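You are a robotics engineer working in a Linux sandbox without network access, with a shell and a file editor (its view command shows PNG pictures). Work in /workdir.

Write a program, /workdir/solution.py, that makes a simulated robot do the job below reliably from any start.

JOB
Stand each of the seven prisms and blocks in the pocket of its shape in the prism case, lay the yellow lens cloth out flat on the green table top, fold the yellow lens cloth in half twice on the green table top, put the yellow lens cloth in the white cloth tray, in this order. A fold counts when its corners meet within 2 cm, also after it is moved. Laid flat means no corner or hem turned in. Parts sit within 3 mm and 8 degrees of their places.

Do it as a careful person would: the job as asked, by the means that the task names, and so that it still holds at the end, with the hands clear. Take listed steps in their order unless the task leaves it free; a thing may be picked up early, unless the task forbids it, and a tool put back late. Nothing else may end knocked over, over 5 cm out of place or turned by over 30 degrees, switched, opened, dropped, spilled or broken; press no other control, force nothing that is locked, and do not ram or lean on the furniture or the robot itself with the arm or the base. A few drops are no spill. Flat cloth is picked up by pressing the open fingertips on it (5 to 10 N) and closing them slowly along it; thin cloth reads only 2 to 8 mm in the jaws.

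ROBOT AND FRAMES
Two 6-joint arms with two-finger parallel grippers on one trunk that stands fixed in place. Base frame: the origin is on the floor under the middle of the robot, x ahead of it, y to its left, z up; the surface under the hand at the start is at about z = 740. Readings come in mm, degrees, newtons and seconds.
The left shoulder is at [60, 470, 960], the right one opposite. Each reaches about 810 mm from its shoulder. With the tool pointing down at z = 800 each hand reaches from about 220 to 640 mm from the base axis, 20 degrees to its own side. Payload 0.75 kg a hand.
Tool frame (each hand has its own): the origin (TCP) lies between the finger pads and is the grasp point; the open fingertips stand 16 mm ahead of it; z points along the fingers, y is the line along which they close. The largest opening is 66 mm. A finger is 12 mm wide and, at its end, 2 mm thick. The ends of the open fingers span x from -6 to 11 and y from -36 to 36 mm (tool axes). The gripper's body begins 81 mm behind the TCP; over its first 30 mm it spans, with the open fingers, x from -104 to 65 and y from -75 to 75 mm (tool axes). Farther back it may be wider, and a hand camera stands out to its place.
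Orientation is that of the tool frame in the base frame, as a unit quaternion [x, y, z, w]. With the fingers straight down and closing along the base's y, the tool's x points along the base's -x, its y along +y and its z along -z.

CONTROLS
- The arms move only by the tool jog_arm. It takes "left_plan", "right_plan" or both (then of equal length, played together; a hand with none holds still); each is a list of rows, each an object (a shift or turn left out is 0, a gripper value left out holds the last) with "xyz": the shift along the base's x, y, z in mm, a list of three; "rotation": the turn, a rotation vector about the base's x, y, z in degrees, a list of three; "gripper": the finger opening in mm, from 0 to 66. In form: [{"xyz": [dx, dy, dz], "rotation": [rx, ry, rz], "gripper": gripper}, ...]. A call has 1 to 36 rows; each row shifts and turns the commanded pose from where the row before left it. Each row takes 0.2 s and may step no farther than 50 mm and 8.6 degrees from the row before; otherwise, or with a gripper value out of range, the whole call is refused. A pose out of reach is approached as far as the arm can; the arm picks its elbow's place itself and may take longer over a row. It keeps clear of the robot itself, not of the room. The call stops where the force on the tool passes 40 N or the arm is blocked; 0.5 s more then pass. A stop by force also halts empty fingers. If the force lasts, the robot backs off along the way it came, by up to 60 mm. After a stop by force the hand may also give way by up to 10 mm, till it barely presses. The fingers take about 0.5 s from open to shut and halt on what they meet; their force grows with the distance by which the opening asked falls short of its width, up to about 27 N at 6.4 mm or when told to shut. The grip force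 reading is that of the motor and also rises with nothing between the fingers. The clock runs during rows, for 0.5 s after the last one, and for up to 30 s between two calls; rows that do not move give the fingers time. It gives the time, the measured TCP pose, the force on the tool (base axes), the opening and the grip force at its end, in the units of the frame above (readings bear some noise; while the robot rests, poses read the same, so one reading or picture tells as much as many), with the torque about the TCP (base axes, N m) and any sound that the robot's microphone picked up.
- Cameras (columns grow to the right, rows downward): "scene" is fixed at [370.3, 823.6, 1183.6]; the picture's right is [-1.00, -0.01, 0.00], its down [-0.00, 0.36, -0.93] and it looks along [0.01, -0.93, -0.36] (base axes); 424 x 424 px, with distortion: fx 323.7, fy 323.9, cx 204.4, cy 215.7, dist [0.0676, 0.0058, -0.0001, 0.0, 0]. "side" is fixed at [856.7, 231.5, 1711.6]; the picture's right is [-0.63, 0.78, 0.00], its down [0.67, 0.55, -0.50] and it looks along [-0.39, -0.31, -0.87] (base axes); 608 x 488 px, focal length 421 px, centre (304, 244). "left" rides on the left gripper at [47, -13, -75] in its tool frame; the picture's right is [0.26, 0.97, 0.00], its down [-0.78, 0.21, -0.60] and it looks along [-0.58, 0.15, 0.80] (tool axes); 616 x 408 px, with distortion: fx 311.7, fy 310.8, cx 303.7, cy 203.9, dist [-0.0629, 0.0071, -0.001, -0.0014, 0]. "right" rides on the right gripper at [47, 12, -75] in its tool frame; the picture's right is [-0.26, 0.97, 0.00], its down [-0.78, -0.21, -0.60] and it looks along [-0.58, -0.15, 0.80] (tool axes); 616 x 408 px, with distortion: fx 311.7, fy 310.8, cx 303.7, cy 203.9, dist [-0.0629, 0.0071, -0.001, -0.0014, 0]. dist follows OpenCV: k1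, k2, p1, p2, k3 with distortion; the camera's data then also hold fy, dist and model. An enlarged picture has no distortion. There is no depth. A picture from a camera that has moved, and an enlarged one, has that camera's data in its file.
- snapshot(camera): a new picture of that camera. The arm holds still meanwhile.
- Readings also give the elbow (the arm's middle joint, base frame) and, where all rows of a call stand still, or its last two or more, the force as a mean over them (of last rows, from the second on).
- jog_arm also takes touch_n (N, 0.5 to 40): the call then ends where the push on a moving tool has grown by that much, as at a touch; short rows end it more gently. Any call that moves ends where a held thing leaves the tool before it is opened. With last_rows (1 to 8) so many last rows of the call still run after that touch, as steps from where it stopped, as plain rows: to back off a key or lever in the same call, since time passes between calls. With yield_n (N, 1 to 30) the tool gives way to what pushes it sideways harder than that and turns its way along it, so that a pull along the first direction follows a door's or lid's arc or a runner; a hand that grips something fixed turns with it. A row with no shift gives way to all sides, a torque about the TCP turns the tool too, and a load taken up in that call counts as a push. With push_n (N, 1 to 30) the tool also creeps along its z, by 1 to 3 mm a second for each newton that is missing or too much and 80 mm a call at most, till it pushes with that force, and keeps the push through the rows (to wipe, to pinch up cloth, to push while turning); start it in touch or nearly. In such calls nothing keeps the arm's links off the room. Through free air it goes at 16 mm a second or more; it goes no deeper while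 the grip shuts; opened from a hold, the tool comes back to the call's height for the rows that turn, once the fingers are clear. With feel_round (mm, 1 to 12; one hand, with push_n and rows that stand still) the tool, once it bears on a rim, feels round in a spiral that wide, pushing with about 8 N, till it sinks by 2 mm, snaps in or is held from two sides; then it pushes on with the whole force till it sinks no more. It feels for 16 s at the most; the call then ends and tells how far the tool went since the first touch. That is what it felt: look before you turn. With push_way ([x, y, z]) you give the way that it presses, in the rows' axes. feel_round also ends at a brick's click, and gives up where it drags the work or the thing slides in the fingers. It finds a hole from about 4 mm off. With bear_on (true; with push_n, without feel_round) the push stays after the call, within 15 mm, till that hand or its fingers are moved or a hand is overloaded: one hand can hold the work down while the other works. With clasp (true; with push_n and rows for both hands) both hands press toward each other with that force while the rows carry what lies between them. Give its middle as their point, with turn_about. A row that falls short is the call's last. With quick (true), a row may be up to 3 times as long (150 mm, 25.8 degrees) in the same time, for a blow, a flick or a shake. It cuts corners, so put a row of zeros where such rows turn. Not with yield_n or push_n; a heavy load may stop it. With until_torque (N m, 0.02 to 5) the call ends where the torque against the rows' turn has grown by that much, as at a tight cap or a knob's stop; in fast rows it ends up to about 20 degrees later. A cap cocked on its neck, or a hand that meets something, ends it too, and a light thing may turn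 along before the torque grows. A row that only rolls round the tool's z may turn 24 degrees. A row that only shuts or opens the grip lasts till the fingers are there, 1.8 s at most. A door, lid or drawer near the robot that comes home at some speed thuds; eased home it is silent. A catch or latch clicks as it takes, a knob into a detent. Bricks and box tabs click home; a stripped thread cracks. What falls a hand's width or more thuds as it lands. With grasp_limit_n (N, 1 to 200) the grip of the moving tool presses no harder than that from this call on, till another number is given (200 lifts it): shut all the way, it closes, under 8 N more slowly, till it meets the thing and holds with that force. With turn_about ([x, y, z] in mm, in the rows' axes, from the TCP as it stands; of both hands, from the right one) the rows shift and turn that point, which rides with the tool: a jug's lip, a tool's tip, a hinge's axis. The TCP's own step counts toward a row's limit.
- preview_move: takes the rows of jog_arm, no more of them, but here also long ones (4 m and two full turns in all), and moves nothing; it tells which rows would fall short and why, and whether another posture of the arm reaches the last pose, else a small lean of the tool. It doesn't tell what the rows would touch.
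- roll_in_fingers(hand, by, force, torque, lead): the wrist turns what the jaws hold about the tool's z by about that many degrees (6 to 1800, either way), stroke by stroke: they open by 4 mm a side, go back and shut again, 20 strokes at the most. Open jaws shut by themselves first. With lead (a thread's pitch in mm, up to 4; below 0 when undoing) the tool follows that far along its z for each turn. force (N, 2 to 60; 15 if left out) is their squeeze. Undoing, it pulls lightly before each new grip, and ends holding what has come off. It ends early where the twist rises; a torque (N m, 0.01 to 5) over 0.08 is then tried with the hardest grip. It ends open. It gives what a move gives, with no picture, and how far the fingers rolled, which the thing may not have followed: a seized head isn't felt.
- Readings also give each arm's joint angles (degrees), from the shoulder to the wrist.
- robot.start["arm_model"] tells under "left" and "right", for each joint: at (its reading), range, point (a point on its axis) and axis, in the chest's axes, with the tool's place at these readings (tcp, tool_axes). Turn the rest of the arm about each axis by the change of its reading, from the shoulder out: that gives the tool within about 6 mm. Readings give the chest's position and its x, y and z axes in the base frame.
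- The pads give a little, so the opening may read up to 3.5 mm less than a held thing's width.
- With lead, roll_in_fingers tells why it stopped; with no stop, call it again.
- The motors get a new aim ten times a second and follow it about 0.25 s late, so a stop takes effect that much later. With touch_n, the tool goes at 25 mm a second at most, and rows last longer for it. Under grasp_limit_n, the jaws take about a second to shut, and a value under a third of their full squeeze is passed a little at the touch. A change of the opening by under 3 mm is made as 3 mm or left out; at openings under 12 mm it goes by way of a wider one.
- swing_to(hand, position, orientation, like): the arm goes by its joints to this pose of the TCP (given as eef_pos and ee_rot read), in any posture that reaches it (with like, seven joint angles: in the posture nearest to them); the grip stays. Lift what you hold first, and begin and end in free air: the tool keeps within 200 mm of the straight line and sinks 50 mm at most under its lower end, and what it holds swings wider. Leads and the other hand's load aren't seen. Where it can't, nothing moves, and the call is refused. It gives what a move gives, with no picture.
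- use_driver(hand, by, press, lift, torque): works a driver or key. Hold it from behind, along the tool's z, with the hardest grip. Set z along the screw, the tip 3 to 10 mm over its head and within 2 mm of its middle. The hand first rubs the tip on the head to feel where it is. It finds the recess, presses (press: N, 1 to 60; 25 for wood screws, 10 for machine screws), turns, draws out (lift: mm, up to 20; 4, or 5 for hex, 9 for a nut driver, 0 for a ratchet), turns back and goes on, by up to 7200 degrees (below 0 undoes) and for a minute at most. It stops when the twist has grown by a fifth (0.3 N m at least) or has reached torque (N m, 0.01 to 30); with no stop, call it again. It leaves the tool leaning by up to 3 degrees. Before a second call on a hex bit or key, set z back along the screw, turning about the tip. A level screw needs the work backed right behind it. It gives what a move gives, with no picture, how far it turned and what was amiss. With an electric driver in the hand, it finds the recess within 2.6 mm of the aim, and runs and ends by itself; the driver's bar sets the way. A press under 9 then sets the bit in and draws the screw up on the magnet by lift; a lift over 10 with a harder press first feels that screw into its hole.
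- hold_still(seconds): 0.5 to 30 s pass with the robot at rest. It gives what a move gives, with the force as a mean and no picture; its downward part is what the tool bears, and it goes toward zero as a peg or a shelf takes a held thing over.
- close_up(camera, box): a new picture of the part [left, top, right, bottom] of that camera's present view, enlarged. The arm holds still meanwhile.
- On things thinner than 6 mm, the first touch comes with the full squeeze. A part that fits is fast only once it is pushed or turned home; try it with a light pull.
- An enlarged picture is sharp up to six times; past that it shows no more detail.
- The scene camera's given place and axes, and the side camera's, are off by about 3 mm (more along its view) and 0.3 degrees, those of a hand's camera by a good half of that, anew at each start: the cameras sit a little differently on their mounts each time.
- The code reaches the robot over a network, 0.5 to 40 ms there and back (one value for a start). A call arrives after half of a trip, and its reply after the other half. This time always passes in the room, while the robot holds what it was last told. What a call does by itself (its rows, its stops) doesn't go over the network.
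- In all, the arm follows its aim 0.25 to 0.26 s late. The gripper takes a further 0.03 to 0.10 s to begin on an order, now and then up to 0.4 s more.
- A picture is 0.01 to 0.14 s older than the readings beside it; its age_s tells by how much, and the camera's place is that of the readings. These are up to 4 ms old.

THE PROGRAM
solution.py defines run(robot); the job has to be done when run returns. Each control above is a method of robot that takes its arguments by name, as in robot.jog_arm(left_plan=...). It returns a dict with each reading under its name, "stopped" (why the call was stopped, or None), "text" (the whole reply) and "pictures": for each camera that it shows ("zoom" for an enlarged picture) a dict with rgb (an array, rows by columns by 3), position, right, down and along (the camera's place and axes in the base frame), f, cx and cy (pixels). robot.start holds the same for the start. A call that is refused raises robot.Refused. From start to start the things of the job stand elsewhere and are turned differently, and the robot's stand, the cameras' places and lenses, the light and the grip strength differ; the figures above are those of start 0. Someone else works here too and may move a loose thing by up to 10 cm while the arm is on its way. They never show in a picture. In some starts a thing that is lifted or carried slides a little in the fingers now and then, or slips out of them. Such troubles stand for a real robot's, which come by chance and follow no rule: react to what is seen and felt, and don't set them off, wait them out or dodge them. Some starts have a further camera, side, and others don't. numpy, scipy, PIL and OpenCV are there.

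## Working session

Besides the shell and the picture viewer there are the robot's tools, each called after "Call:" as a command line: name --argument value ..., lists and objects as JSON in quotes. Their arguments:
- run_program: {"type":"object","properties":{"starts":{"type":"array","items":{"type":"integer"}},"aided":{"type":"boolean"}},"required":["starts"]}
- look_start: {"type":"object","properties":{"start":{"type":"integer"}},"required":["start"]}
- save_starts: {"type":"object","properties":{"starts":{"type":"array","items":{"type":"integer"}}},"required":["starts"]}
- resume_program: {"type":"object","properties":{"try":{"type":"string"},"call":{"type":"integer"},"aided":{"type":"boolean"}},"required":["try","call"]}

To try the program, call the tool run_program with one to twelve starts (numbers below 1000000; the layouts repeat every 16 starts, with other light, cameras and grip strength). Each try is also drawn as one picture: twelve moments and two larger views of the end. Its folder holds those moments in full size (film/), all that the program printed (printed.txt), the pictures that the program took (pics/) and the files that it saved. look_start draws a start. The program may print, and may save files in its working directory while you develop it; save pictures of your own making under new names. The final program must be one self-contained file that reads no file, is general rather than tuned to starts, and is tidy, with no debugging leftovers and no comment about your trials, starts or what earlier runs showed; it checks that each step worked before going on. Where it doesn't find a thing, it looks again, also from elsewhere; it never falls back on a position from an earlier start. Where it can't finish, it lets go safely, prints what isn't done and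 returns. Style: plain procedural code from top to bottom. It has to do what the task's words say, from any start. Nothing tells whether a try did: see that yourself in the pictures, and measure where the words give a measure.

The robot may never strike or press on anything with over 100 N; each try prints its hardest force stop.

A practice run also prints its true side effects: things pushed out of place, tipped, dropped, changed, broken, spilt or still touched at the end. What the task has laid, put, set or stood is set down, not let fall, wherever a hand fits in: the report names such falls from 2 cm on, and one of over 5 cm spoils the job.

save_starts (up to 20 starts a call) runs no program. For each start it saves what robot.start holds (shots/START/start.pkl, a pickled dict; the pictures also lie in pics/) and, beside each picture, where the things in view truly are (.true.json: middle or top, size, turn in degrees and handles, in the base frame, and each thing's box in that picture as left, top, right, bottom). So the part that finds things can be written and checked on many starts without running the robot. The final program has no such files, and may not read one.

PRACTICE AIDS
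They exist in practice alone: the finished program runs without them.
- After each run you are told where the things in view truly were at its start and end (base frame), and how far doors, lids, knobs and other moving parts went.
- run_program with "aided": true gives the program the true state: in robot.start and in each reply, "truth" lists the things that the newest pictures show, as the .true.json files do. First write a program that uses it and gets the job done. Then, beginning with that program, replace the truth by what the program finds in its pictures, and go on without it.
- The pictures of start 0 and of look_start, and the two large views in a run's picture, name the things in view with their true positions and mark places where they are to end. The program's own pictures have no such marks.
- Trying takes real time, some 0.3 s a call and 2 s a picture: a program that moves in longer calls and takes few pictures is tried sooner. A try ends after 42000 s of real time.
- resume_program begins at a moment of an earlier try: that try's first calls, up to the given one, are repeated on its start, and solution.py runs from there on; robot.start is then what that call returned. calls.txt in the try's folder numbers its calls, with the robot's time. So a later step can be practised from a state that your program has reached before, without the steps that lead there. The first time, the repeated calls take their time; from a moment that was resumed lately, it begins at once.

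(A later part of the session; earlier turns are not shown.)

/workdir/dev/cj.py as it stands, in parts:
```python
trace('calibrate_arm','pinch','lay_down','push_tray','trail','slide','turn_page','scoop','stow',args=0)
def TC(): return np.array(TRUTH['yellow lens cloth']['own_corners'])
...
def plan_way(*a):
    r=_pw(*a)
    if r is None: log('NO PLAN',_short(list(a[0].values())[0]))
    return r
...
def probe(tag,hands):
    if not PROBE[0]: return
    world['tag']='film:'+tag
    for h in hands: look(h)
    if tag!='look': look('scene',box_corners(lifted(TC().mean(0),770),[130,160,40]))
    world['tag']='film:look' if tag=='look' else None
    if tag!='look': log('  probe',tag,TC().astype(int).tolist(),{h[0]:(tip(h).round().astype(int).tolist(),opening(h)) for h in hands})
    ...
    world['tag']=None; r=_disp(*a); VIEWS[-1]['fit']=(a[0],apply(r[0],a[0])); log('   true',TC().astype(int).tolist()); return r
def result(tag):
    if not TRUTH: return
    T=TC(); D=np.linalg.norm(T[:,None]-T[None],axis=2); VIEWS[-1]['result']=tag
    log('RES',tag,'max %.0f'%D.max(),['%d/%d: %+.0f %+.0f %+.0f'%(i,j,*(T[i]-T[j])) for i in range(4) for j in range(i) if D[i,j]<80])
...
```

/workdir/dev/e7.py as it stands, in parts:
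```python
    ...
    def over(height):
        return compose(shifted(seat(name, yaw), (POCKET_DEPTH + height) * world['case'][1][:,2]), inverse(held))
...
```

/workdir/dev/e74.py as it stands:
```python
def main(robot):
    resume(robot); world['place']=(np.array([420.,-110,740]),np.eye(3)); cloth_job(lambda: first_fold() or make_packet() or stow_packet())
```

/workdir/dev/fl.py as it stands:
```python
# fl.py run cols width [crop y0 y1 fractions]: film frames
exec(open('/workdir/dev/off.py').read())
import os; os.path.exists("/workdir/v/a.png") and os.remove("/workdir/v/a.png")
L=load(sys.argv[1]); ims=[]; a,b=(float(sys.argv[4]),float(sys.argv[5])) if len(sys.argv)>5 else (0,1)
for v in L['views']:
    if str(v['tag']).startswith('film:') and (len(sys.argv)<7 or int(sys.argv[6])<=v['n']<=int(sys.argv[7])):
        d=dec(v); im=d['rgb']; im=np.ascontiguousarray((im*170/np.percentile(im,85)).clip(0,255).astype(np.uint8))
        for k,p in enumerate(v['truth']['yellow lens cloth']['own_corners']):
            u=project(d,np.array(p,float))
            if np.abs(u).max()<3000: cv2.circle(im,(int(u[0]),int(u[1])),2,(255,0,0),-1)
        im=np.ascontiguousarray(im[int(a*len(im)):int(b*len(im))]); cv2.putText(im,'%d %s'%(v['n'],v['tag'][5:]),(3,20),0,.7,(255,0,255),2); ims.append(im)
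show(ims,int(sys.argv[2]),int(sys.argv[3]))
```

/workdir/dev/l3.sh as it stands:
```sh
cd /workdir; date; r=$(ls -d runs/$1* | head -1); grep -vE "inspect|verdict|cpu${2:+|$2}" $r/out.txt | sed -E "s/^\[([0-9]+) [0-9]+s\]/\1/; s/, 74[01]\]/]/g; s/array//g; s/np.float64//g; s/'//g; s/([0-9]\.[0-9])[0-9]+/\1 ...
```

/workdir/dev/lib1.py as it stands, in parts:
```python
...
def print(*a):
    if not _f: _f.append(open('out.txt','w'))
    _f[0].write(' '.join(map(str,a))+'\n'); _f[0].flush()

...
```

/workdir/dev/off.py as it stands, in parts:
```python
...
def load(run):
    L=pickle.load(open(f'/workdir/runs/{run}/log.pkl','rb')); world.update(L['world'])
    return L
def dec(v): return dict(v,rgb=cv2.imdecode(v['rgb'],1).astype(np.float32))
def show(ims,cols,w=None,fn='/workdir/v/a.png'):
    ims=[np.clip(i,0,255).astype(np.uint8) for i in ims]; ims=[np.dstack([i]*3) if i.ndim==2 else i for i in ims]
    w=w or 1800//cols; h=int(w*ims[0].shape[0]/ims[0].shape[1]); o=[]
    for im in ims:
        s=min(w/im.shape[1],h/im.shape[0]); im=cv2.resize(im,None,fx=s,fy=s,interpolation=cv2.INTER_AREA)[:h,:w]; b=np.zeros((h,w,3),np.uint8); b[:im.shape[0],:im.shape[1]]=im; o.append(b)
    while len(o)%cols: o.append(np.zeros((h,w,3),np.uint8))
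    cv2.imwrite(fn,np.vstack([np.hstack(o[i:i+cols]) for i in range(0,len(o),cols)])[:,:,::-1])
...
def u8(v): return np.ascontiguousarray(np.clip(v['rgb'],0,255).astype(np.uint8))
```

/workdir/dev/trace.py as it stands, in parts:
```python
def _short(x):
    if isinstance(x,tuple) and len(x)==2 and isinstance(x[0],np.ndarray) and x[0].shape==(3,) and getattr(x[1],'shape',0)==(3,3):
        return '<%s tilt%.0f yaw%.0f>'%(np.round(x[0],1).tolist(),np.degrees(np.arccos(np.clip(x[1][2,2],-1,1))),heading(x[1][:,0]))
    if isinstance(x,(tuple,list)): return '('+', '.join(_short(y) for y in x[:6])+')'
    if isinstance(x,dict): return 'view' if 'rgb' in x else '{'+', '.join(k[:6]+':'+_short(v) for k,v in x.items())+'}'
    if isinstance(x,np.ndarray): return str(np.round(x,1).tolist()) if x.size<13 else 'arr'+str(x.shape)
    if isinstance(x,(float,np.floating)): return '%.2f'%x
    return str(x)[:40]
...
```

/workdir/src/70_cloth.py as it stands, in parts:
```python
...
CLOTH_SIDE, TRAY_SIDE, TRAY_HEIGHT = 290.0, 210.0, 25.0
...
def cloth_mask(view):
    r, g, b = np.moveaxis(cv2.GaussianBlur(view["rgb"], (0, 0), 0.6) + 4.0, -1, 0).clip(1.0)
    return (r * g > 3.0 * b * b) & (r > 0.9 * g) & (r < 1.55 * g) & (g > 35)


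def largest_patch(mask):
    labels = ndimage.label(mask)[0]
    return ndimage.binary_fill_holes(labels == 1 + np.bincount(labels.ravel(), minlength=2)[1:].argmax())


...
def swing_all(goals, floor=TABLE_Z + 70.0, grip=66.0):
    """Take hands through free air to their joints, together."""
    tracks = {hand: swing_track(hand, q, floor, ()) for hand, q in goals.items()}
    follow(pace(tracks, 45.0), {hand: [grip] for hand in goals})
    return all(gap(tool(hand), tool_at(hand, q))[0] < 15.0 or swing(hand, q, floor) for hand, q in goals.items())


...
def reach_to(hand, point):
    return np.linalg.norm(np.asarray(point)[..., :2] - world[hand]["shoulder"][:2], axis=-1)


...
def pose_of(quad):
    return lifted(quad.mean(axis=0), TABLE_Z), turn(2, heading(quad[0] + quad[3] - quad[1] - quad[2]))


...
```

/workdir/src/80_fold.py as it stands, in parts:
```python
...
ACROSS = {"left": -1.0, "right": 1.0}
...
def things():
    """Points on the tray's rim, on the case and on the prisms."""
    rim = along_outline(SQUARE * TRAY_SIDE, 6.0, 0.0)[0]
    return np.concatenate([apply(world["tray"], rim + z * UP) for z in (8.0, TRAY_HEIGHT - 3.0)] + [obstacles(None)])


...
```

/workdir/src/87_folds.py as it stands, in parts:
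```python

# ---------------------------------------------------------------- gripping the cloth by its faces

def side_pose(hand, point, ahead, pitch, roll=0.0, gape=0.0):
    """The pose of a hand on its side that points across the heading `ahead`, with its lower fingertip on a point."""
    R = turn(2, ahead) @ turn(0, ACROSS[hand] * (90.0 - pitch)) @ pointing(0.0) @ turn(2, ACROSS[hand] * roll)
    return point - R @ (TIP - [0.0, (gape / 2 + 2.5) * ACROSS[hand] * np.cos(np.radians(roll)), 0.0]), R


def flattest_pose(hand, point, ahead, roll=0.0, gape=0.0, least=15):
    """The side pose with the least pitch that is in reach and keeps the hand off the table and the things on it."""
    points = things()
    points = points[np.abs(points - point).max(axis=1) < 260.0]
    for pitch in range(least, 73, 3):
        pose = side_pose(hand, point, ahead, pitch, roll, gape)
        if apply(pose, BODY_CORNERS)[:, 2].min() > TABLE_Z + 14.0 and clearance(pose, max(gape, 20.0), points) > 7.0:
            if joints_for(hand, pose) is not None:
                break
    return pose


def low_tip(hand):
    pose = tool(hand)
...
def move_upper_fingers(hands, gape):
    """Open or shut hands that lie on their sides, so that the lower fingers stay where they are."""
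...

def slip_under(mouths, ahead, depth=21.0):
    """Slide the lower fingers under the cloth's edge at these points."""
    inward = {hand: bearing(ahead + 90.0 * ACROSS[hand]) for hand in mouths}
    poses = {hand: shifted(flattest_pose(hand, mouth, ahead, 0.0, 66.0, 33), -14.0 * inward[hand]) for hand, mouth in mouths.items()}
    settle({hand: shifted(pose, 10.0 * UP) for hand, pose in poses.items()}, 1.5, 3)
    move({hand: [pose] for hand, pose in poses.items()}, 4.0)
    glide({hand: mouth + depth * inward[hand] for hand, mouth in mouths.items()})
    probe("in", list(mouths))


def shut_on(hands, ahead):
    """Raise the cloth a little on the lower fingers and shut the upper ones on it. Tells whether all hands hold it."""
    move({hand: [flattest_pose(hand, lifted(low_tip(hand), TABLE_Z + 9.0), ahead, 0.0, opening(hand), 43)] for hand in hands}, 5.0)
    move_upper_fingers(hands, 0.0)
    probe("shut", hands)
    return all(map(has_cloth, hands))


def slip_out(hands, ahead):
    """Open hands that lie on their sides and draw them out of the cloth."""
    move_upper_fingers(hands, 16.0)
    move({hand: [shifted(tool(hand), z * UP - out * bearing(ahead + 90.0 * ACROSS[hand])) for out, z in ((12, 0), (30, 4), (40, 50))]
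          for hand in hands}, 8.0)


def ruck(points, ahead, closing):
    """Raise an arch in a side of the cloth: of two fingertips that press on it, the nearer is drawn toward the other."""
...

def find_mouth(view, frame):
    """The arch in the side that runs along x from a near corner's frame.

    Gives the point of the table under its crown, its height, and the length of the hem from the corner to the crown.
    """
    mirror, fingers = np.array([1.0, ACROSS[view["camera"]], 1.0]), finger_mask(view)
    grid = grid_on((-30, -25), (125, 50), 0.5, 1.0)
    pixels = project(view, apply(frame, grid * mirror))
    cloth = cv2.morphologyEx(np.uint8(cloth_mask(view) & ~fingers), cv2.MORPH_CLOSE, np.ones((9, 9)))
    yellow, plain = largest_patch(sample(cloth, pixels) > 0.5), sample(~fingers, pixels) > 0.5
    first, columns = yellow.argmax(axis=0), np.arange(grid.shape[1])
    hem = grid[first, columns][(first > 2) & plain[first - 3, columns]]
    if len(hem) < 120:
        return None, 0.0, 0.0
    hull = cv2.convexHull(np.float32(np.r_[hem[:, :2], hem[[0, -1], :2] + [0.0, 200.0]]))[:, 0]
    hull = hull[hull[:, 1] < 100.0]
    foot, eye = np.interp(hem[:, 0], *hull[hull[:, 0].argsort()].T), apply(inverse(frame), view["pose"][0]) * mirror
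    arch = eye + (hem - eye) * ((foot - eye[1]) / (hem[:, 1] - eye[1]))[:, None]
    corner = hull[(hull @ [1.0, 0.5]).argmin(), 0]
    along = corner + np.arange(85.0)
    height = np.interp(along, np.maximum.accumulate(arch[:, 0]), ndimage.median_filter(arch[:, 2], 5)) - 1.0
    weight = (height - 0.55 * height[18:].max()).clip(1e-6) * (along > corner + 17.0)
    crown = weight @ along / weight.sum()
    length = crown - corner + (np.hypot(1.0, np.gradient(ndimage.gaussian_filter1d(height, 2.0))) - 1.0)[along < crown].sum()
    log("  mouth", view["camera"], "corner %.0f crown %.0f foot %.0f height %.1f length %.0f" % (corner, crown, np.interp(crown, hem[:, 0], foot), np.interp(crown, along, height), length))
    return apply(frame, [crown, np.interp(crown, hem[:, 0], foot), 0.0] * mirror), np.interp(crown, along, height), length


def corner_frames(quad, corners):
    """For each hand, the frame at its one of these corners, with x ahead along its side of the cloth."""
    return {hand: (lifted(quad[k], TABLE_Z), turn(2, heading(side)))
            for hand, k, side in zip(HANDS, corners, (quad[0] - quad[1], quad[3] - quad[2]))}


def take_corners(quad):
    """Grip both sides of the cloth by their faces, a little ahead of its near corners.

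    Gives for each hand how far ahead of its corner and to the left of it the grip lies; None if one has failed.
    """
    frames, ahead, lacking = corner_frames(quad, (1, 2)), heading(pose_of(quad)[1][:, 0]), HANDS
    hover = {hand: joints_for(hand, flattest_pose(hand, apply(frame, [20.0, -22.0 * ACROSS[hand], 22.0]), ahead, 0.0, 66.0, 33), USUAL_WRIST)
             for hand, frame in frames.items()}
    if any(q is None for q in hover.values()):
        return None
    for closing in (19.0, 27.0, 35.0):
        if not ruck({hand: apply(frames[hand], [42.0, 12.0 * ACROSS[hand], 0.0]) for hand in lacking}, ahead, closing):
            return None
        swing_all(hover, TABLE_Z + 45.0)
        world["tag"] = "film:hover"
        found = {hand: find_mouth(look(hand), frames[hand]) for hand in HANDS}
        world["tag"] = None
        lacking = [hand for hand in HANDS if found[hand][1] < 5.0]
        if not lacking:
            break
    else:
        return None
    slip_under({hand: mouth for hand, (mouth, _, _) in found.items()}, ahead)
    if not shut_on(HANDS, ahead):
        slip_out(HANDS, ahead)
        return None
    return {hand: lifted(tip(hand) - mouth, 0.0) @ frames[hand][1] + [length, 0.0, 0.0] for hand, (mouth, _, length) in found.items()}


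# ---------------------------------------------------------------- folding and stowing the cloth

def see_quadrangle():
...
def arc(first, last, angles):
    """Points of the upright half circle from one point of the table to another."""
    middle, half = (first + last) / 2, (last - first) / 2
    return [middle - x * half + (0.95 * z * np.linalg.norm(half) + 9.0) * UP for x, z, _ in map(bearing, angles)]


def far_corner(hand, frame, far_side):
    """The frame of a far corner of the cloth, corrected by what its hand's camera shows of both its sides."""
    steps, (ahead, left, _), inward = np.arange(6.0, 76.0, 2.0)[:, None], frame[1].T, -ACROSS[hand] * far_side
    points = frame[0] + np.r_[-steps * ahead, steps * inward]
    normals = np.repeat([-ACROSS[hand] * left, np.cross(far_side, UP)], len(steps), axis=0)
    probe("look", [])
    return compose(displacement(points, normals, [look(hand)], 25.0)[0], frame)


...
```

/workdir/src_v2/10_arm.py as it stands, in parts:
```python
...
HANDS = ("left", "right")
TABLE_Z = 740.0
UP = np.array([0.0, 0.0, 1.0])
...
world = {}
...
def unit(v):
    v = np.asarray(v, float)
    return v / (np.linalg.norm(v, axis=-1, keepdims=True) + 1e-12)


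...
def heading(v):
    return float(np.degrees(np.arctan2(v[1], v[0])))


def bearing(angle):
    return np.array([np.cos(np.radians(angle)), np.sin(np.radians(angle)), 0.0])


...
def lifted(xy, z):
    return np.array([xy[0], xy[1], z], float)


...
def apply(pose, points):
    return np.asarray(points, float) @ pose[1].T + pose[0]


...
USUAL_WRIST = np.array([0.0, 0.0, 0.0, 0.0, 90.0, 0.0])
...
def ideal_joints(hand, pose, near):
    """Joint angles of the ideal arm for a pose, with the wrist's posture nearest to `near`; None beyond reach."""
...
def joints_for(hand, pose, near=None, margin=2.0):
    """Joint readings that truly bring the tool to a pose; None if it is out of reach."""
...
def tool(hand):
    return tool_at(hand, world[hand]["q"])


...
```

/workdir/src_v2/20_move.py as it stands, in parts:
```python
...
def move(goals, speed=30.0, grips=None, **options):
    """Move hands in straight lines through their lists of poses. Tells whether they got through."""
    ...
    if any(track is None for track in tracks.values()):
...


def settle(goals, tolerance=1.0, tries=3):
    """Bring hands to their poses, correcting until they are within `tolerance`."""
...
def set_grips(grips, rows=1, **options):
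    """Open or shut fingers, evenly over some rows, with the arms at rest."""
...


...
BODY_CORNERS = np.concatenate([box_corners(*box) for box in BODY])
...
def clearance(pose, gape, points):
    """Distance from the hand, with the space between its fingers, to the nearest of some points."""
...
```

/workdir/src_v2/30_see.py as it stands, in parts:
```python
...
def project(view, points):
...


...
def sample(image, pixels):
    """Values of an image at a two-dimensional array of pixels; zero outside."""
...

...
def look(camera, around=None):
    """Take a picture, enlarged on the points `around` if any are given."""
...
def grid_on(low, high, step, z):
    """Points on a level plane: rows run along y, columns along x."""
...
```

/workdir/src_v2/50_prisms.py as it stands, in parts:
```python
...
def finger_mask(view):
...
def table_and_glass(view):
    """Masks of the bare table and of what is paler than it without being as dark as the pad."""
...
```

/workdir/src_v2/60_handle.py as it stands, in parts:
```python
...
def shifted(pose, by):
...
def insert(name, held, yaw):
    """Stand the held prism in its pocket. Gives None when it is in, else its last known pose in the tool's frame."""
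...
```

```bash
cd /workdir && dev/l3.sh 089 "MEASURES|CHECK" | cut -c1-200; python3 dev/fl.py 089_start68 6 310
```

```text
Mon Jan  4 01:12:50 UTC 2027
471 SEE area 0.8 [278. 274. 276. 271.] 10.2 ([[302,-259,742|284,18,743|570,45|579,-231,752]],0.9,754.0)
471 RES brought max 405 []
476 rucked 19.0 39.5 39.0
479 mouth left corner 4 crown 50 foot 3 height 12.1 length 49
480 mouth right corner 0 crown 37 foot -2 height 9.5 length 40
488 probe in [[302,-254,755|294,20,745|564,50|578,-233,752]] {l: ([343,-13,772],65.8),r: ([330,-219,769],66.0)}
493 probe shut [[313,-254,779|297,18,764|565,50|579,-233,752]] {l: ([343,-4,764],1.8),r: ([341,-234,764],1.8)}
493 bites {left: ([ 53.3,-30.6, 0. ]),right: ([47.8,24.3, 0. ])} 1.8 1.8
494 goals {left: ([459.9, 11.2 ,740. ]),right: ([ 480.2,-219.3, 740. ])} [-0. 0. 0.]
498 probe turn90 [[375,-245,871|347,14,843|520,39|526,-243,752]] {l: ([373,3,826],1.8),r: ([387,-227,842],1.8)}
498 goals {left: ([459.9, 11.2 ,740. ]),right: ([ 480.2,-219.3, 740. ])} [-0. 0. 0.]
500 displacement [ 0.8 -8.3 -2.1] 17 70 1.2
500 true [[485,-227,827|441,15,805|521,39|526,-243,752]]
501 displacement [-0.5 6.2 0.4] 13 70 11.6
501 true [[485,-227,827|441,15,805|521,39|526,-243,752]]
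501 goals {left: ([460.1 , 2.0,740. ]),right: ([ 479.5,-212.9, 740. ])} [-0. 0. 0.]
507 probe landed [[527,-231,760|505,21,763|520,37|528,-246,752]] {l: ([460,0,750],1.8),r: ([480,-211,751],1.8)}
509 turn_page () -> True open 16.4 16.4
512 SEE area 0.4 [133. 289. 143. 293.] 6.7 ([[532,-251,753|508,27,755|520,38|529,-247,750]],0.5,755.0)
512 RES fold1 max 289 [2/1: +12 +11 -14,3/0: -3 +4 -3]
515 SEE area 0.4 [134. 288. 143. 292.] 6.4 ([[532,-251,753|508,27,755|520,38|529,-247,750]],0.5,755.0)
521 slide () -> True open 49.9 49.4
524 SEE area 0.4 [285. 138. 290. 132.] 9.6 ([[574,-49,753|298,-39,754|290,-27|570,-52,750]],0.5,754.0)
524 RES brought max 285 [2/1: -8 +12 -13,3/0: -4 -3 -3]
528 rucked 19.0 40.8 39.8
531 mouth left corner 12 crown 32 foot 1 height 14.1 length 27
532 mouth right corner -2 crown 25 foot -1 height 1.5 length 27
537 rucked 27.0 66.0 32.0
540 mouth left corner 4 crown 27 foot 2 height 8.4 length 25
541 mouth right corner 6 crown 42 foot 0 height 10.1 length 38
549 probe in [[573,-47,753|299,-36,753|289,-31,747|569,-50,750]] {l: ([314,-68,772],65.8),r: ([315,-131,769],65.5)}
554 probe shut [[574,-47,753|309,-43,773|297,-35,774|569,-50,750]] {l: ([315,-59,762],2.1),r: ([324,-140,772],1.8)}
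554 bites {left: ([ 29.2 ,-28.4, 0. ]),right: ([46.4,31.5, 0. ])} 2.1 1.8
555 goals {left: ([462.0,-67.8,740. ]),right: ([ 443.3,-148.9, 740. ])} [0. 0. 0.]
559 probe turn90 [[493,-37,753|351,-38,860|352,-36,875|489,-39,750]] {l: ([349,-56,852],2.1),r: ([347,-141,844],1.8)}
559 goals {left: ([462.0,-67.8,740. ]),right: ([ 443.3,-148.9, 740. ])} [0. 0. 0.]
561 displacement [-0.1 -1.8 -0.0] 6 70 25.0
561 true [[493,-36,753|455,-49,801|467,-47,811|489,-39,750]]
562 displacement [0.5 7.6 1.2] 12 70 25.0
562 true [[493,-36,753|455,-49,801|467,-47,811|489,-39,750]]
562 goals {left: ([461.8,-69.6,740. ]),right: ([ 443.5,-140.8, 740. ])} [0. 0. 0.]
562 turn_page () -> False open 2.1 1.8
562 RES fold2 max 65 [1/0: -38 -13 +48,2/0: -26 -11 +58,2/1: +12 +2 +10,3/0: -4 -3 -3,3/1: +34 +10 -51,3/2: +22 +8 -61]
562 FAILED the second fold
565 trail () -> False open 2.1 66.0
565 trail () -> False open 2.1 66.0
565 trail () -> False open 2.1 66.0
565 NO PLAN ([450.1,-65.7,797.1|450.1,-65.7,915.6|429.4,-81.8,1025.4|388.0,-114.0,1135.1|305.3,-178.4,1179.0|243.2,-226.8,1179.0])
565 trail () -> False open 2.1 66.0
565 NO PLAN ([450.1,-65.7,797.1|450.1,-65.7,915.6|434.2,-77.0,1025.4|402.5,-99.5,1135.1|339.1,-144.6,1179.0|291.6,-178.4,1179.0])
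565 trail () -> False open 2.1 66.0
565 NO PLAN ([450.1,-65.7,797.1|450.1,-65.7,915.6|439.3,-71.9,1025.4|417.8,-84.2,1135.1|374.8,-108.9,1179.0|342.5,-127.5,1179.0])
565 trail () -> False open 2.1 66.0
565 trail () -> False open 2.1 66.0
565 trail () -> False open 2.1 66.0
565 trail () -> False open 2.1 66.0
565 trail () -> False open 2.1 66.0
565 trail () -> False open 2.1 66.0
565 trail () -> False open 2.1 66.0
565 NO PLAN ([450.1,-65.7,797.1|450.1,-65.7,915.6|425.6,-53.6,1025.4|376.6,-29.3,1135.1|278.5,19.3,1179.0|205.0,55.7,1179.0])
565 trail () -> False open 2.1 66.0
565 NO PLAN ([450.1,-65.7,797.1|450.1,-65.7,915.6|428.4,-55.3,1025.4|385.1,-34.6,1135.1|298.6,6.9,1179.0|233.6,38.0,1179.0])
565 trail () -> False open 2.1 66.0
565 NO PLAN ([450.1,-65.7,797.1|450.1,-65.7,915.6|435.4,-57.2,1025.4|406.0,-40.2,1135.1|347.2,-6.2,1179.0|303.2,19.3,1179.0])
565 trail () -> False open 2.1 66.0
565 NO PLAN ([450.1,-65.7,797.1|450.1,-65.7,915.6|478.3,-53.6,1025.4|534.8,-29.3,1135.1|647.7,19.3,1179.0|732.4,55.7,1179.0])
565 trail () -> False open 2.1 66.0
565 trail () -> False open 2.1 66.0
565 trail () -> False open 2.1 66.0
565 NO PLAN ([450.1,-65.7,797.1|450.1,-65.7,915.6|464.7,-38.8,1025.4|493.9,15.0,1135.1|552.4,122.5,1179.0|596.2,203.2,1179.0])
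565 trail () -> False open 2.1 66.0
565 NO PLAN ([450.1,-65.7,797.1|450.1,-65.7,915.6|461.3,-44.7,1025.4|483.7,-2.8,1135.1|528.4,81.1,1179.0|562.0,144.0,1179.0])
565 trail () -> False open 2.1 66.0
565 NO PLAN ([450.1,-65.7,797.1|450.1,-65.7,915.6|457.7,-51.0,1025.4|472.9,-21.5,1135.1|503.2,37.4,1179.0|526.0,81.6,1179.0])
565 trail () -> False open 2.1 66.0
565 NO PLAN ([450.1,-65.7,797.1|450.1,-65.7,915.6|458.7,-47.8,1025.4|475.9,-12.0,1135.1|510.4,59.5,1179.0|536.2,113.2,1179.0])
565 trail () -> False open 2.1 66.0
565 NO PLAN ([450.1,-65.7,797.1|450.1,-65.7,915.6|455.3,-53.7,1025.4|465.7,-29.8,1135.1|486.4,18.1,1179.0|502.0,54.0,1179.0])
565 trail () -> False open 2.1 66.0
565 NO PLAN ([450.1,-65.7,797.1|450.1,-65.7,915.6|451.7,-60.0,1025.4|454.9,-48.5,1135.1|461.2,-25.6,1179.0|466.0,-8.4,1179.0])
565 trail () -> False open 2.1 66.0
565 NO PLAN ([450.1,-65.7,797.1|450.1,-65.7,915.6|467.7,-81.8,1025.4|503.1,-114.0,1135.1|573.8,-178.4,1179.0|626.8,-226.8,1179.0])
565 trail () -> False open 2.1 66.0
565 NO PLAN ([450.1,-65.7,797.1|450.1,-65.7,915.6|462.9,-77.0,1025.4|488.6,-99.5,1135.1|539.9,-144.6,1179.0|578.4,-178.4,1179.0])
565 trail () -> False open 2.1 66.0
565 NO PLAN ([450.1,-65.7,797.1|450.1,-65.7,915.6|457.8,-71.9,1025.4|473.3,-84.2,1135.1|504.3,-108.9,1179.0|527.5,-127.5,1179.0])
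565 trail () -> False open 2.1 66.0
568 RES end max 144 [2/1: +0 +16 +4,3/0: -11 +9 -6]
```

View /workdir/v/a.png

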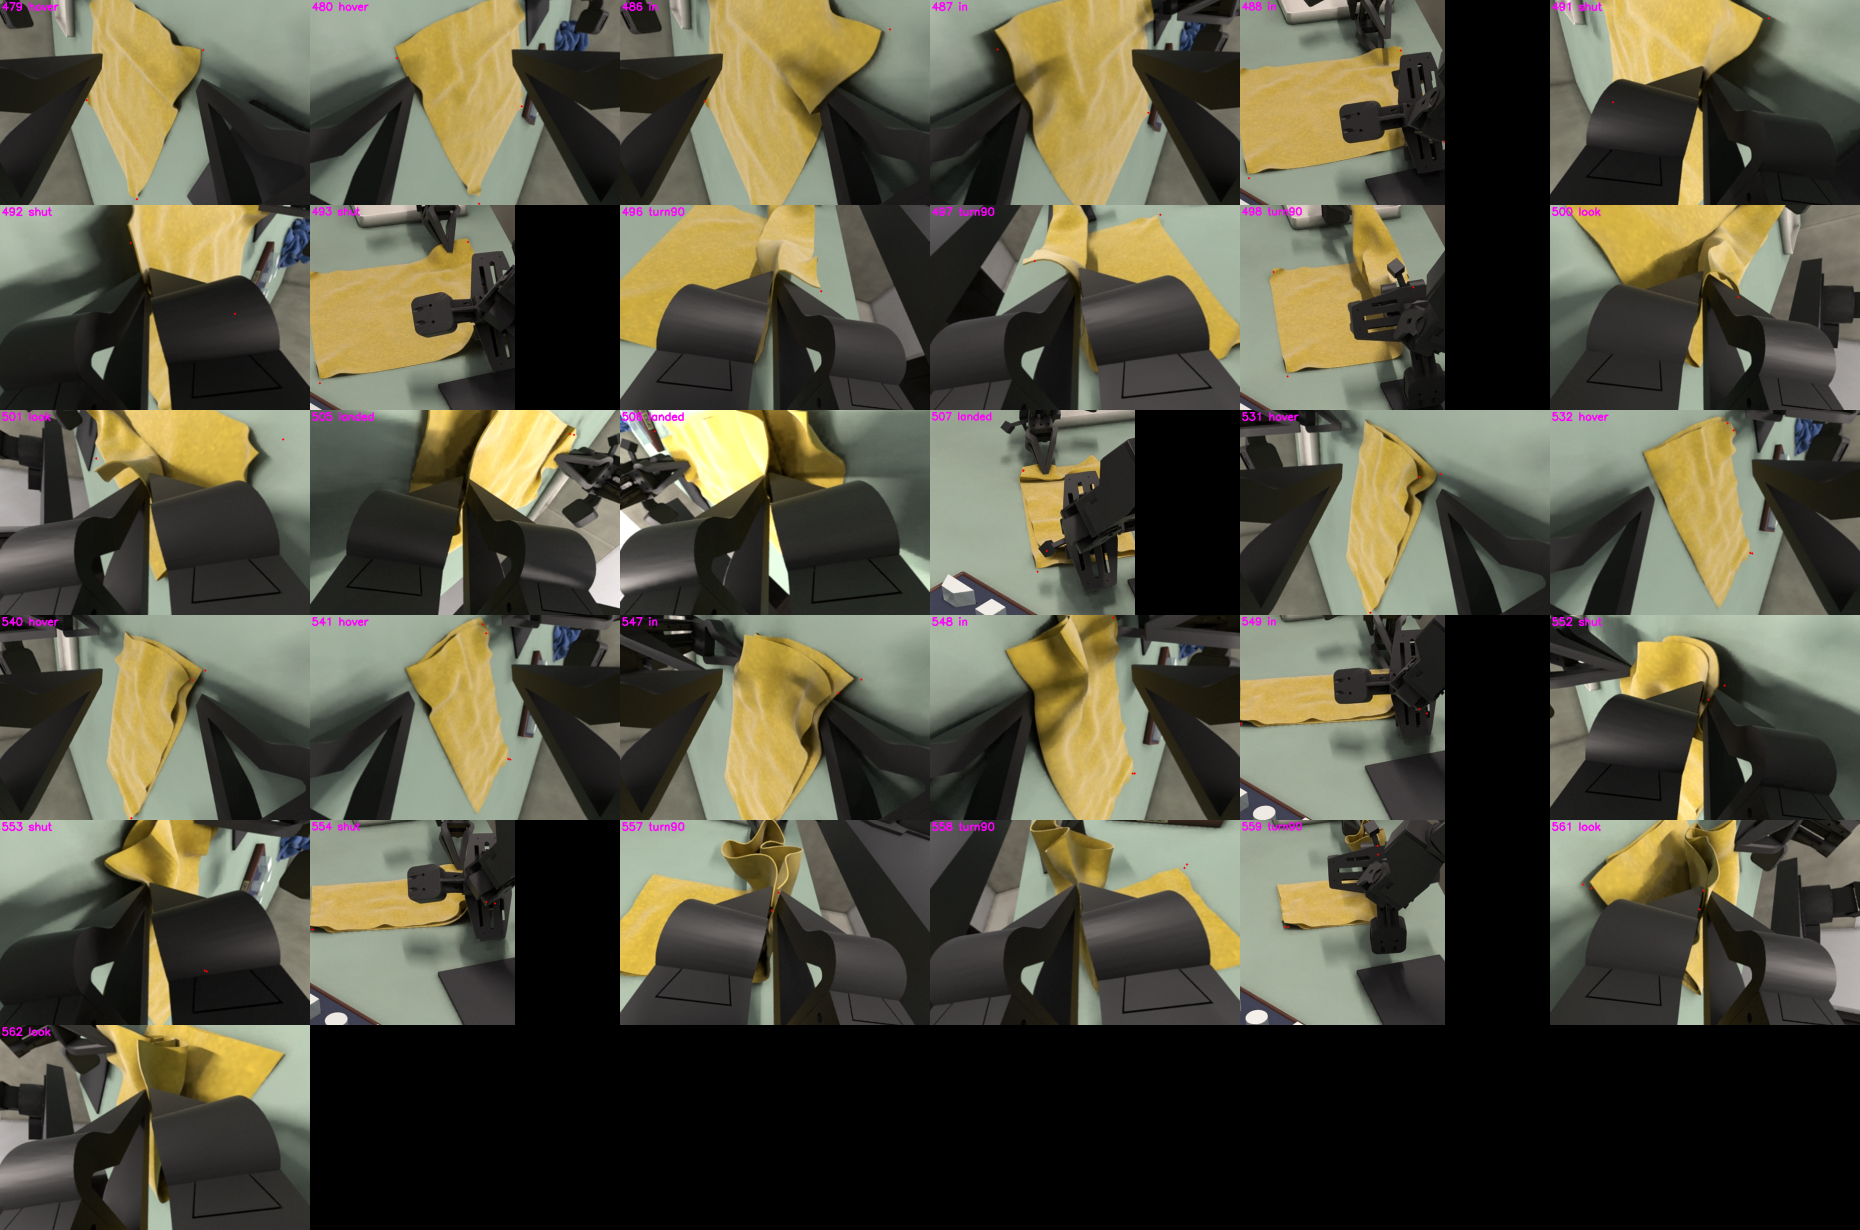

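```bash
cd /workdir && cat > dev/t_a.py <<'E'
exec(open('/workdir/dev/off.py').read())
log=print
L=load('089_start68'); V={v['n']:v for v in L['views']}
for h,n,p in (('left',561,[462,-70,749.]),('right',562,[443,-141,749.])):
    q=V[n]['q']; print(h,q,world[h]['calibration'][:6])
    for roll in (140,163,180):
        print(roll,[ (pitch,ideal_joints(h,side_pose(h,np.array(p),0.,pitch,roll),q).round().tolist()) for pitch in (30,45,60)])
for h,p in (('left',[490,120,749.]),('left',[490,45,749.]),('left',[440,-80,749.]),('right',[490,-120,749.]),('right',[490,-45,749.]),('right',[440,-310,749.])):
    print(h,p,[ideal_joints(h,side_pose(h,np.array(p),a,pitch,180),USUAL_WRIST)[3:].round().tolist() for a in (0,-15*ACROSS[h],15*ACROSS[h]) for pitch in (42,60)])
ims=[]
for n in (500,501,561,562):
    d=dec(V[n]); im=u8(d); g=table_and_glass(d)[0]; im[g,1]=255; im[finger_mask(d),2]=200; im[cloth_mask(d),0]=255; ims.append(im)
show(ims,4,450)
E
python3 dev/t_a.py
```

```text
left [ 40.37  59.56  67.93  88.9   47.06 108.4 ] [-0.42  0.34 -0.25  0.78  0.93  2.59]
140 [(30, [41.0, 64.0, 63.0, 85.0, 41.0, 117.0]), (45, [44.0, 63.0, 56.0, 52.0, 40.0, 149.0]), (60, [47.0, 68.0, 37.0, 25.0, 54.0, 176.0])]
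163 [(30, [41.0, 64.0, 63.0, 85.0, 41.0, 140.0]), (45, [44.0, 63.0, 55.0, 52.0, 40.0, 172.0]), (60, [47.0, 69.0, 36.0, 25.0, 55.0, -160.0])]
180 [(30, [41.0, 64.0, 63.0, 85.0, 41.0, 157.0]), (45, [44.0, 63.0, 55.0, 52.0, 40.0, -171.0]), (60, [47.0, 69.0, 36.0, 24.0, 55.0, -143.0])]
right [ 19.    40.39 110.97  98.19  54.2   81.5 ] [ 0.66  0.88  0.26 -0.81  1.62  0.78]
140 [(30, [21.0, 47.0, 103.0, 91.0, 54.0, 84.0]), (45, [25.0, 42.0, 102.0, 75.0, 42.0, 104.0]), (60, [30.0, 39.0, 97.0, 46.0, 37.0, 134.0])]
163 [(30, [21.0, 47.0, 103.0, 91.0, 54.0, 108.0]), (45, [25.0, 42.0, 102.0, 74.0, 42.0, 127.0]), (60, [30.0, 39.0, 97.0, 46.0, 37.0, 157.0])]
180 [(30, [21.0, 47.0, 103.0, 91.0, 54.0, 125.0]), (45, [25.0, 42.0, 102.0, 74.0, 42.0, 144.0]), (60, [30.0, 39.0, 97.0, 46.0, 37.0, 174.0])]
left [490, 120, 749.0] [[71.0, 46.0, 151.0], [40.0, 43.0, -178.0], [88.0, 34.0, 145.0], [40.0, 32.0, -165.0], [58.0, 60.0, 152.0], [37.0, 55.0, 172.0]]
left [490, 45, 749.0] [[68.0, 43.0, 162.0], [34.0, 46.0, -165.0], [83.0, 29.0, 158.0], [31.0, 35.0, -149.0], [57.0, 59.0, 163.0], [33.0, 59.0, -176.0]]Traceback (most recent call last):
  File "/workdir/dev/t_a.py", line 9, in <module>
    print(h,p,[ideal_joints(h,side_pose(h,np.array(p),a,pitch,180),USUAL_WRIST)[3:].round().tolist() for a in (0,-15*ACROSS[h],15*ACROSS[h]) for pitch in (42,60)])
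               ~~~~~~~~~~~~~~~~~~~~~~~~~~~~~~~~~~~~~~~~~~~~~~~~~~~~~~~~~~~~~~~~^^^^
TypeError: 'NoneType' object is not subscriptable
```

View /workdir/v/a.png

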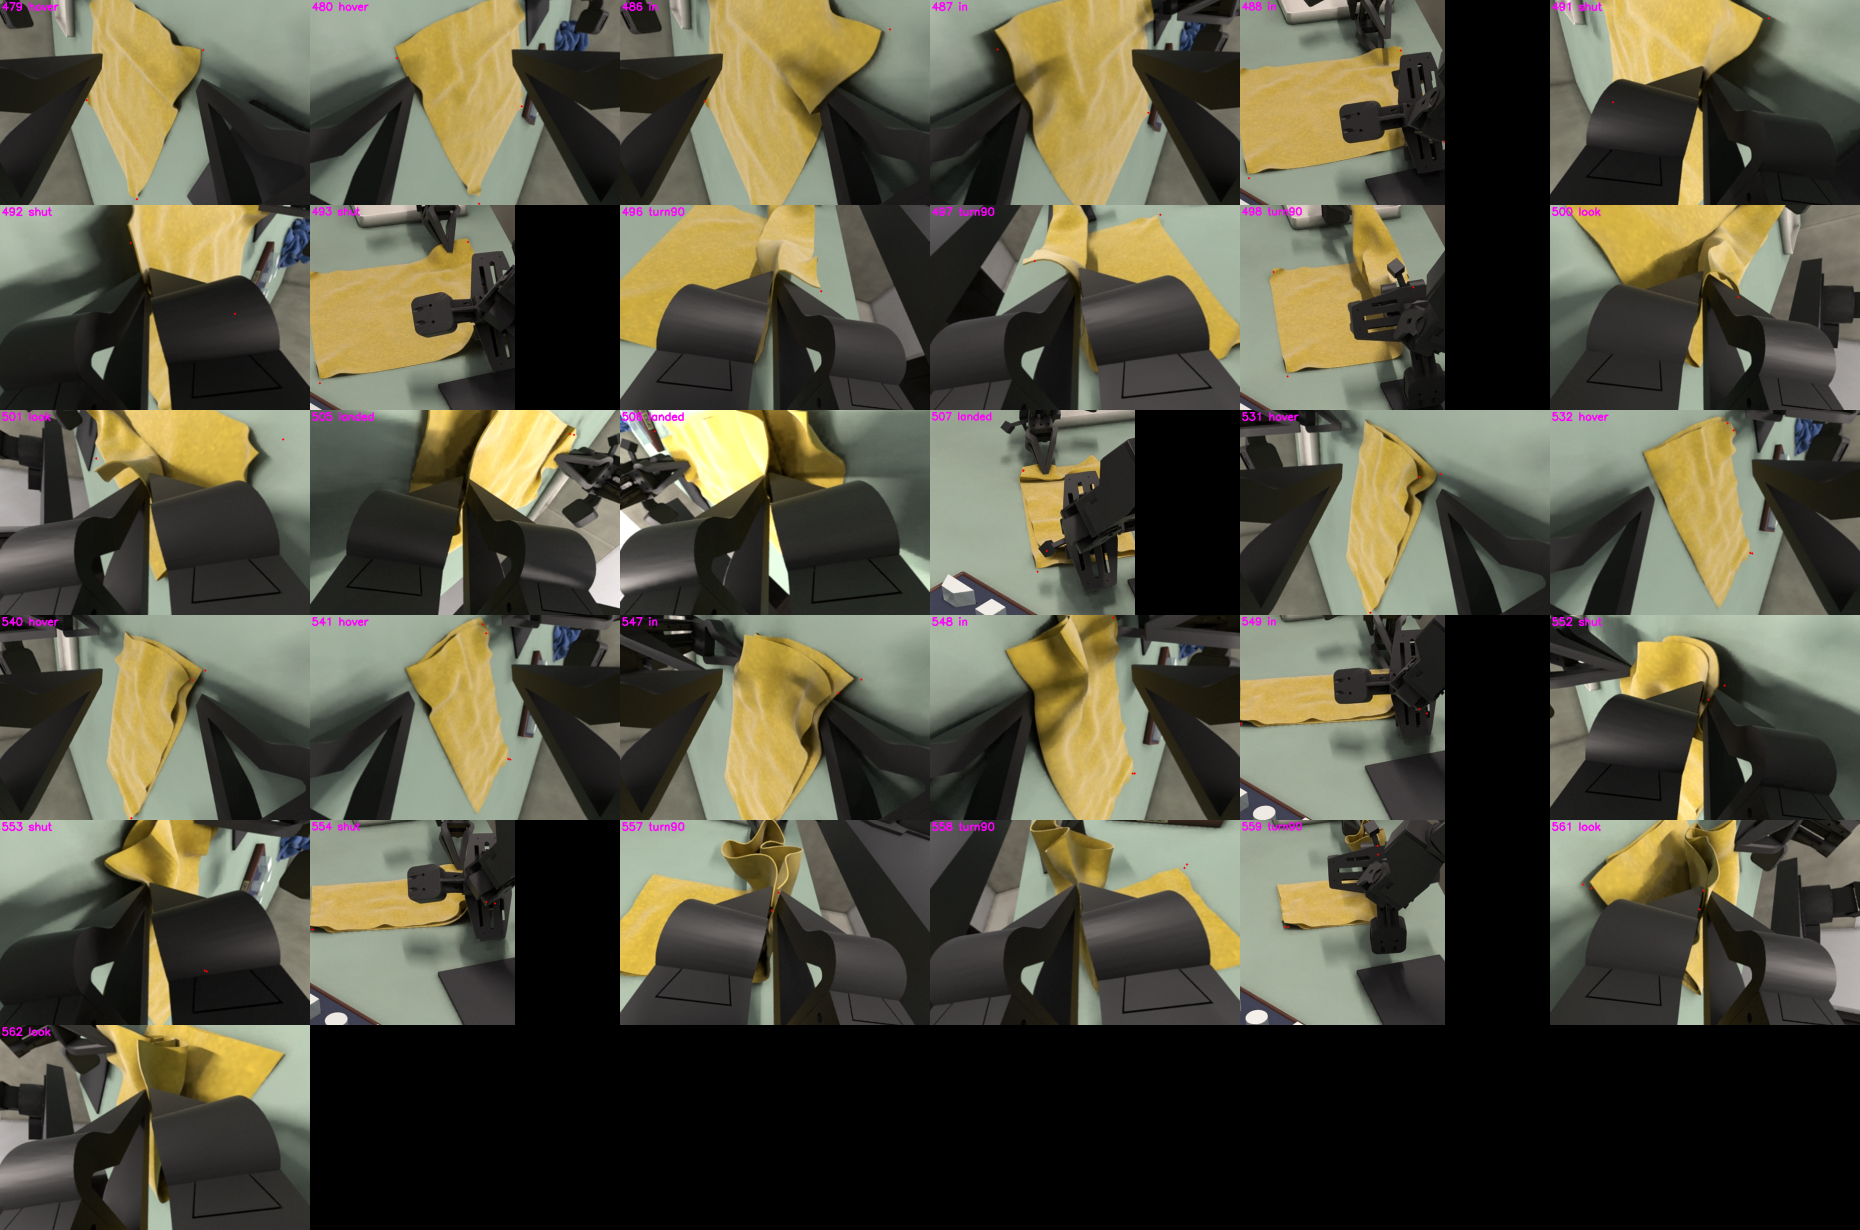

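```bash
cd /workdir && sed -i '1a import os; os.path.exists("/workdir/v/a.png") and os.remove("/workdir/v/a.png")' dev/off.py && cat > dev/ed.py <<'E'
import re
class F:
    def __init__(s,p): s.p='/workdir/'+p; s.s=open(s.p).read()
    def fn(s,name): return re.search(r'^def %s\(.*?\n(?=\n\n|\Z)'%name,s.s,re.S|re.M).group(0)
    def set(s,name,text): s.s=s.s.replace(s.fn(name),text.lstrip('\n')) if text else s.s.replace('\n\n'+s.fn(name),''); return s.save()
    def rep(s,a,b):
        assert s.s.count(a)>=1,('missing',a); s.s=s.s.replace(a,b); return s.save()
    def save(s): open(s.p,'w').write(s.s); return s
E
python3 - <<'E'
import sys; sys.path.insert(0,'dev')
from ed import F
f=F('src/87_folds.py')
f.set('flattest_pose','''
def flattest_pose(hand, point, ahead, roll=0.0, gape=0.0, least=15):
    """The side pose with the least pitch that keeps the hand off the table and the things on it, rolled as far toward
    `roll` as the wrist goes."""
    points = things()
    points = points[np.abs(points - point).max(axis=1) < 260.0]
    for pitch in range(least, 73, 2):
        q = joints_for(hand, side_pose(hand, point, ahead, pitch, 0.0, gape), USUAL_WRIST)
        pose = side_pose(hand, point, ahead, pitch, roll if q is None else min(roll, 167.0 - q[5]), gape)
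        if q is not None and apply(pose, BODY_CORNERS)[:, 2].min() > TABLE_Z + 12.0 and clearance(pose, max(gape, 20.0), points) > 7.0:
            break
    return pose
''')
f.rep('''    move_upper_fingers(hands, 16.0)
    move({hand: [shifted(tool(hand), z * UP - out''','''    set_grips({hand: 16.0 for hand in hands}, 3)
    move({hand: [shifted(tool(hand), z * UP - out''')
f.set('find_mouth','''
def border_along(view, origin, along, inward):
    """Where a view shows the cloth to begin, as points whose x and y run from `origin` along and into a side of it."""
    grid, fingers = grid_on((-35, -35), (125, 55), 0.5, 2.0), finger_mask(view)
    pixels = project(view, origin + grid @ [along, inward, UP])
    cloth = cv2.morphologyEx(np.uint8(cloth_mask(view) & ~fingers), cv2.MORPH_CLOSE, np.ones((9, 9)))
    yellow, plain = largest_patch(sample(cloth, pixels) > 0.5), sample(~fingers, pixels) > 0.5
    first, columns = yellow.argmax(axis=0), np.arange(grid.shape[1])
    return grid[first, columns][(first > 2) & plain[first - 3, columns]]


def find_mouth(view, origin, along, inward):
    """The arch in the side that runs from a corner of the cloth.

    Gives the point of the table under its crown, its height, and the length of the hem from the corner to the crown.
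    """
    hem = border_along(view, origin, along, inward)
    if len(hem) < 120:
        return None, 0.0, 0.0
    hull = cv2.convexHull(np.float32(np.r_[hem[:, :2], hem[[0, -1], :2] + [0.0, 200.0]]))[:, 0]
    hull = hull[hull[:, 1] < 100.0]
    foot, eye = np.interp(hem[:, 0], *hull[hull[:, 0].argsort()].T), np.array([along, inward, UP]) @ (view["pose"][0] - origin)
    arch = eye + (hem - eye) * ((foot - eye[1]) / (hem[:, 1] - eye[1]))[:, None]
    corner = hull[(hull @ [1.0, 0.5]).argmin(), 0]
    steps = corner + np.arange(85.0)
    height = np.interp(steps, np.maximum.accumulate(arch[:, 0]), ndimage.median_filter(arch[:, 2], 5)) - 2.0
    crown = np.average(steps[20:], weights=(height[20:] - 0.55 * height[20:].max()).clip(1e-6))
    length = np.hypot(1.0, np.gradient(ndimage.gaussian_filter1d(height, 2.0)))[steps < crown].sum()
    log("  mouth", view["camera"], "corner %.0f crown %.0f foot %.0f height %.1f length %.0f" % (corner, crown, np.interp(crown, hem[:, 0], foot), np.interp(crown, steps, height), length))
    return origin + crown * along + np.interp(crown, hem[:, 0], foot) * inward, np.interp(crown, steps, height), length
''')
f.set('corner_frames','''
def find_corner(view, origin, first, second):
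    """A corner of the cloth near `origin`, from which its sides run in two directions, as a view shows it."""
    sides, offset = (border_along(view, origin, first, second), border_along(view, origin, second, first)), np.zeros(2)
    for k in (0, 1) * 3:
        near = sides[k][np.abs(sides[k][:, 0] - offset[k] - 22.0) < 20.0, 1]
        offset[1 - k] = np.percentile(near, 25) if len(near) > 8 else 0.0
    log("  corner", view["camera"], offset, len(near), origin + offset @ [first, second])
    return origin + offset @ [first, second]
''')
f.set('take_corners','''
def take_corners(quad):
    """Grip both sides of the cloth by their faces, a little ahead of its near corners.

    Gives for each hand where its grip lay on the table, and how far ahead of the corner; None if one has failed.
    """
    ahead, lacking = heading(pose_of(quad)[1][:, 0]), HANDS
    sides = {hand: (lifted(quad[k], TABLE_Z), bearing(heading(side)), bearing(heading(side) + 90.0 * ACROSS[hand]))
             for hand, k, side in zip(HANDS, (1, 2), (quad[0] - quad[1], quad[3] - quad[2]))}
    hover = {hand: joints_for(hand, flattest_pose(hand, corner + 20.0 * (along - inward + UP), ahead, 0.0, 66.0, 33), USUAL_WRIST)
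             for hand, (corner, along, inward) in sides.items()}
    if any(q is None for q in hover.values()):
        return None
    for closing in (20.0, 28.0, 36.0):
        if not ruck({hand: np.dot([1.0, 42.0, 12.0], sides[hand]) for hand in lacking}, ahead, closing):
            return None
        swing_all(hover, TABLE_Z + 45.0)
        world["tag"] = "film:hover"
        found = {hand: find_mouth(look(hand), *sides[hand]) for hand in HANDS}
        world["tag"] = None
        lacking = [hand for hand in HANDS if found[hand][1] < 5.0]
        if not lacking:
            break
    else:
        return None
    slip_under({hand: mouth for hand, (mouth, _, _) in found.items()}, ahead)
    if not shut_on(HANDS, ahead):
        slip_out(HANDS, ahead)
        return None
    return {hand: (mouth + BITE * sides[hand][2], length - 2.0) for hand, (mouth, _, length) in found.items()}
''')
f.rep('''by its faces

def side_pose''','''by its faces

# How far inside the cloth's edge the fingertips lie in such a grip.
BITE = 22.0


def side_pose''')
f.rep("depth=21.0","depth=BITE - 2.0")
f.set('far_corner','')
f.rep("np.linalg.norm(half) + 9.0) * UP","np.linalg.norm(half) + 15.0) * UP").rep("(0.95 * z","(0.9 * z")
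f.set('turn_page','''
def turn_page(quad, grips):
    """Lay the held near corners of the cloth on its far ones, rolling the hands over. Tells whether they got through."""
    (forward, left, _), ahead = pose_of(quad)[1].T, heading(pose_of(quad)[1][:, 0])
    excess = max(1.5 * (reach_to(hand, quad[k]) - 660.0) for hand, k in zip(HANDS, (0, 3)))
    pull = np.clip(max(excess, quad[:, 0].max() - 520.0), 0.0, max(quad[:, 0].min() - 195.0, 0.0)) * forward
    first = {hand: point - pull for hand, (point, _) in grips.items()}
    far = {hand: lifted(quad[k], TABLE_Z) - pull for hand, k in zip(HANDS, (0, 3))}

    def poses(angles, rolls):
        goals = {hand: far[hand] - length * forward + ACROSS[hand] * BITE * left for hand, (_, length) in grips.items()}
        line = goals["left"] - goals["right"]
        strain = max(0.0, np.linalg.norm(line) - np.linalg.norm(first["left"] - first["right"]) - 8.0) / 2 * unit(line)
        log("  goals", goals, strain)
        return {hand: [flattest_pose(hand, point, ahead, roll)
                       for point, roll in zip(arc(first[hand], goals[hand] + ACROSS[hand] * strain, angles), rolls)] for hand in HANDS}

    def carry(ways):
        return move(ways, 14.0) and all(map(has_cloth, HANDS))

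    if not carry({hand: [flattest_pose(hand, first[hand] + shift, ahead, roll)
                         for shift, roll in ((pull + 30.0 * UP, 10.0), (42.0 * UP, 20.0))] for hand in HANDS}):
        return False
    if not carry(poses((45, 70, 90), (45, 70, 90))):
        return False
    probe("turn90", HANDS)
    if not carry(poses((112, 135, 158), (108, 126, 140))):
        return False
    probe("look", [])
    far = {hand: find_corner(look(hand), corner, -forward, ACROSS[hand] * left) for hand, corner in far.items()}
    landing = poses((170, 180), (163, 180))
    if not carry(landing):
        return False
    settle({hand: way[-1] for hand, way in landing.items()}, 1.5, 2)
    probe("landed", HANDS)
    slip_out(HANDS, ahead)
    world["cloth"] = (far["left"] + far["right"]) / 2 - CLOTH_SIDE / 4 * forward
    return True
''')
F('src/70_cloth.py').set('displacement','')
c=F('dev/cj.py'); c.s=c.s[:c.s.index('_disp=')]+c.s[c.s.index('def result'):]; c.rep("if r is None: log('NO PLAN',_short(list(a[0].values())[0]))","if r is None: log('NO PLAN')").rep("'trail',","")
E
cat > dev/t_a.py <<'E'
exec(open('/workdir/dev/off.py').read())
log=print
L=load('089_start68'); V={v['n']:v for v in L['views']}
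for n,o,a in ((500,(512,46),5),(501,(530,-240),5),(561,(491,-40),0),(562,(490,-181),0)):
    h=V[n]['camera']; find_corner(dec(V[n]),lifted(o,740),-bearing(a),ACROSS[h]*bearing(a+90)); print(V[n]['truth']['yellow lens cloth']['own_corners'])
E
python3 dev/t_a.py;  dev/mk.sh dev/_blob.py dev/cj.py dev/e74.py
```

```text
  corner left [0.  6.5] 0 [512.57  39.52 740.  ]
[[485.0, -227.0, 827.0], [441.0, 15.0, 805.0], [521.0, 39.0, 741.0], [526.0, -243.0, 752.0]]
  corner right [4.75 7.  ] 79 [ 524.66 -233.44  740.  ]
[[485.0, -227.0, 827.0], [441.0, 15.0, 805.0], [521.0, 39.0, 741.0], [526.0, -243.0, 752.0]]
  corner left [-4.5  2.5] 79 [495.5 -42.5 740. ]
[[493.0, -36.0, 753.0], [455.0, -49.0, 801.0], [467.0, -47.0, 811.0], [489.0, -39.0, 750.0]]
  corner right [4. 6.] 79 [ 486. -175.  740.]
[[493.0, -36.0, 753.0], [455.0, -49.0, 801.0], [467.0, -47.0, 811.0], [489.0, -39.0, 750.0]]
```

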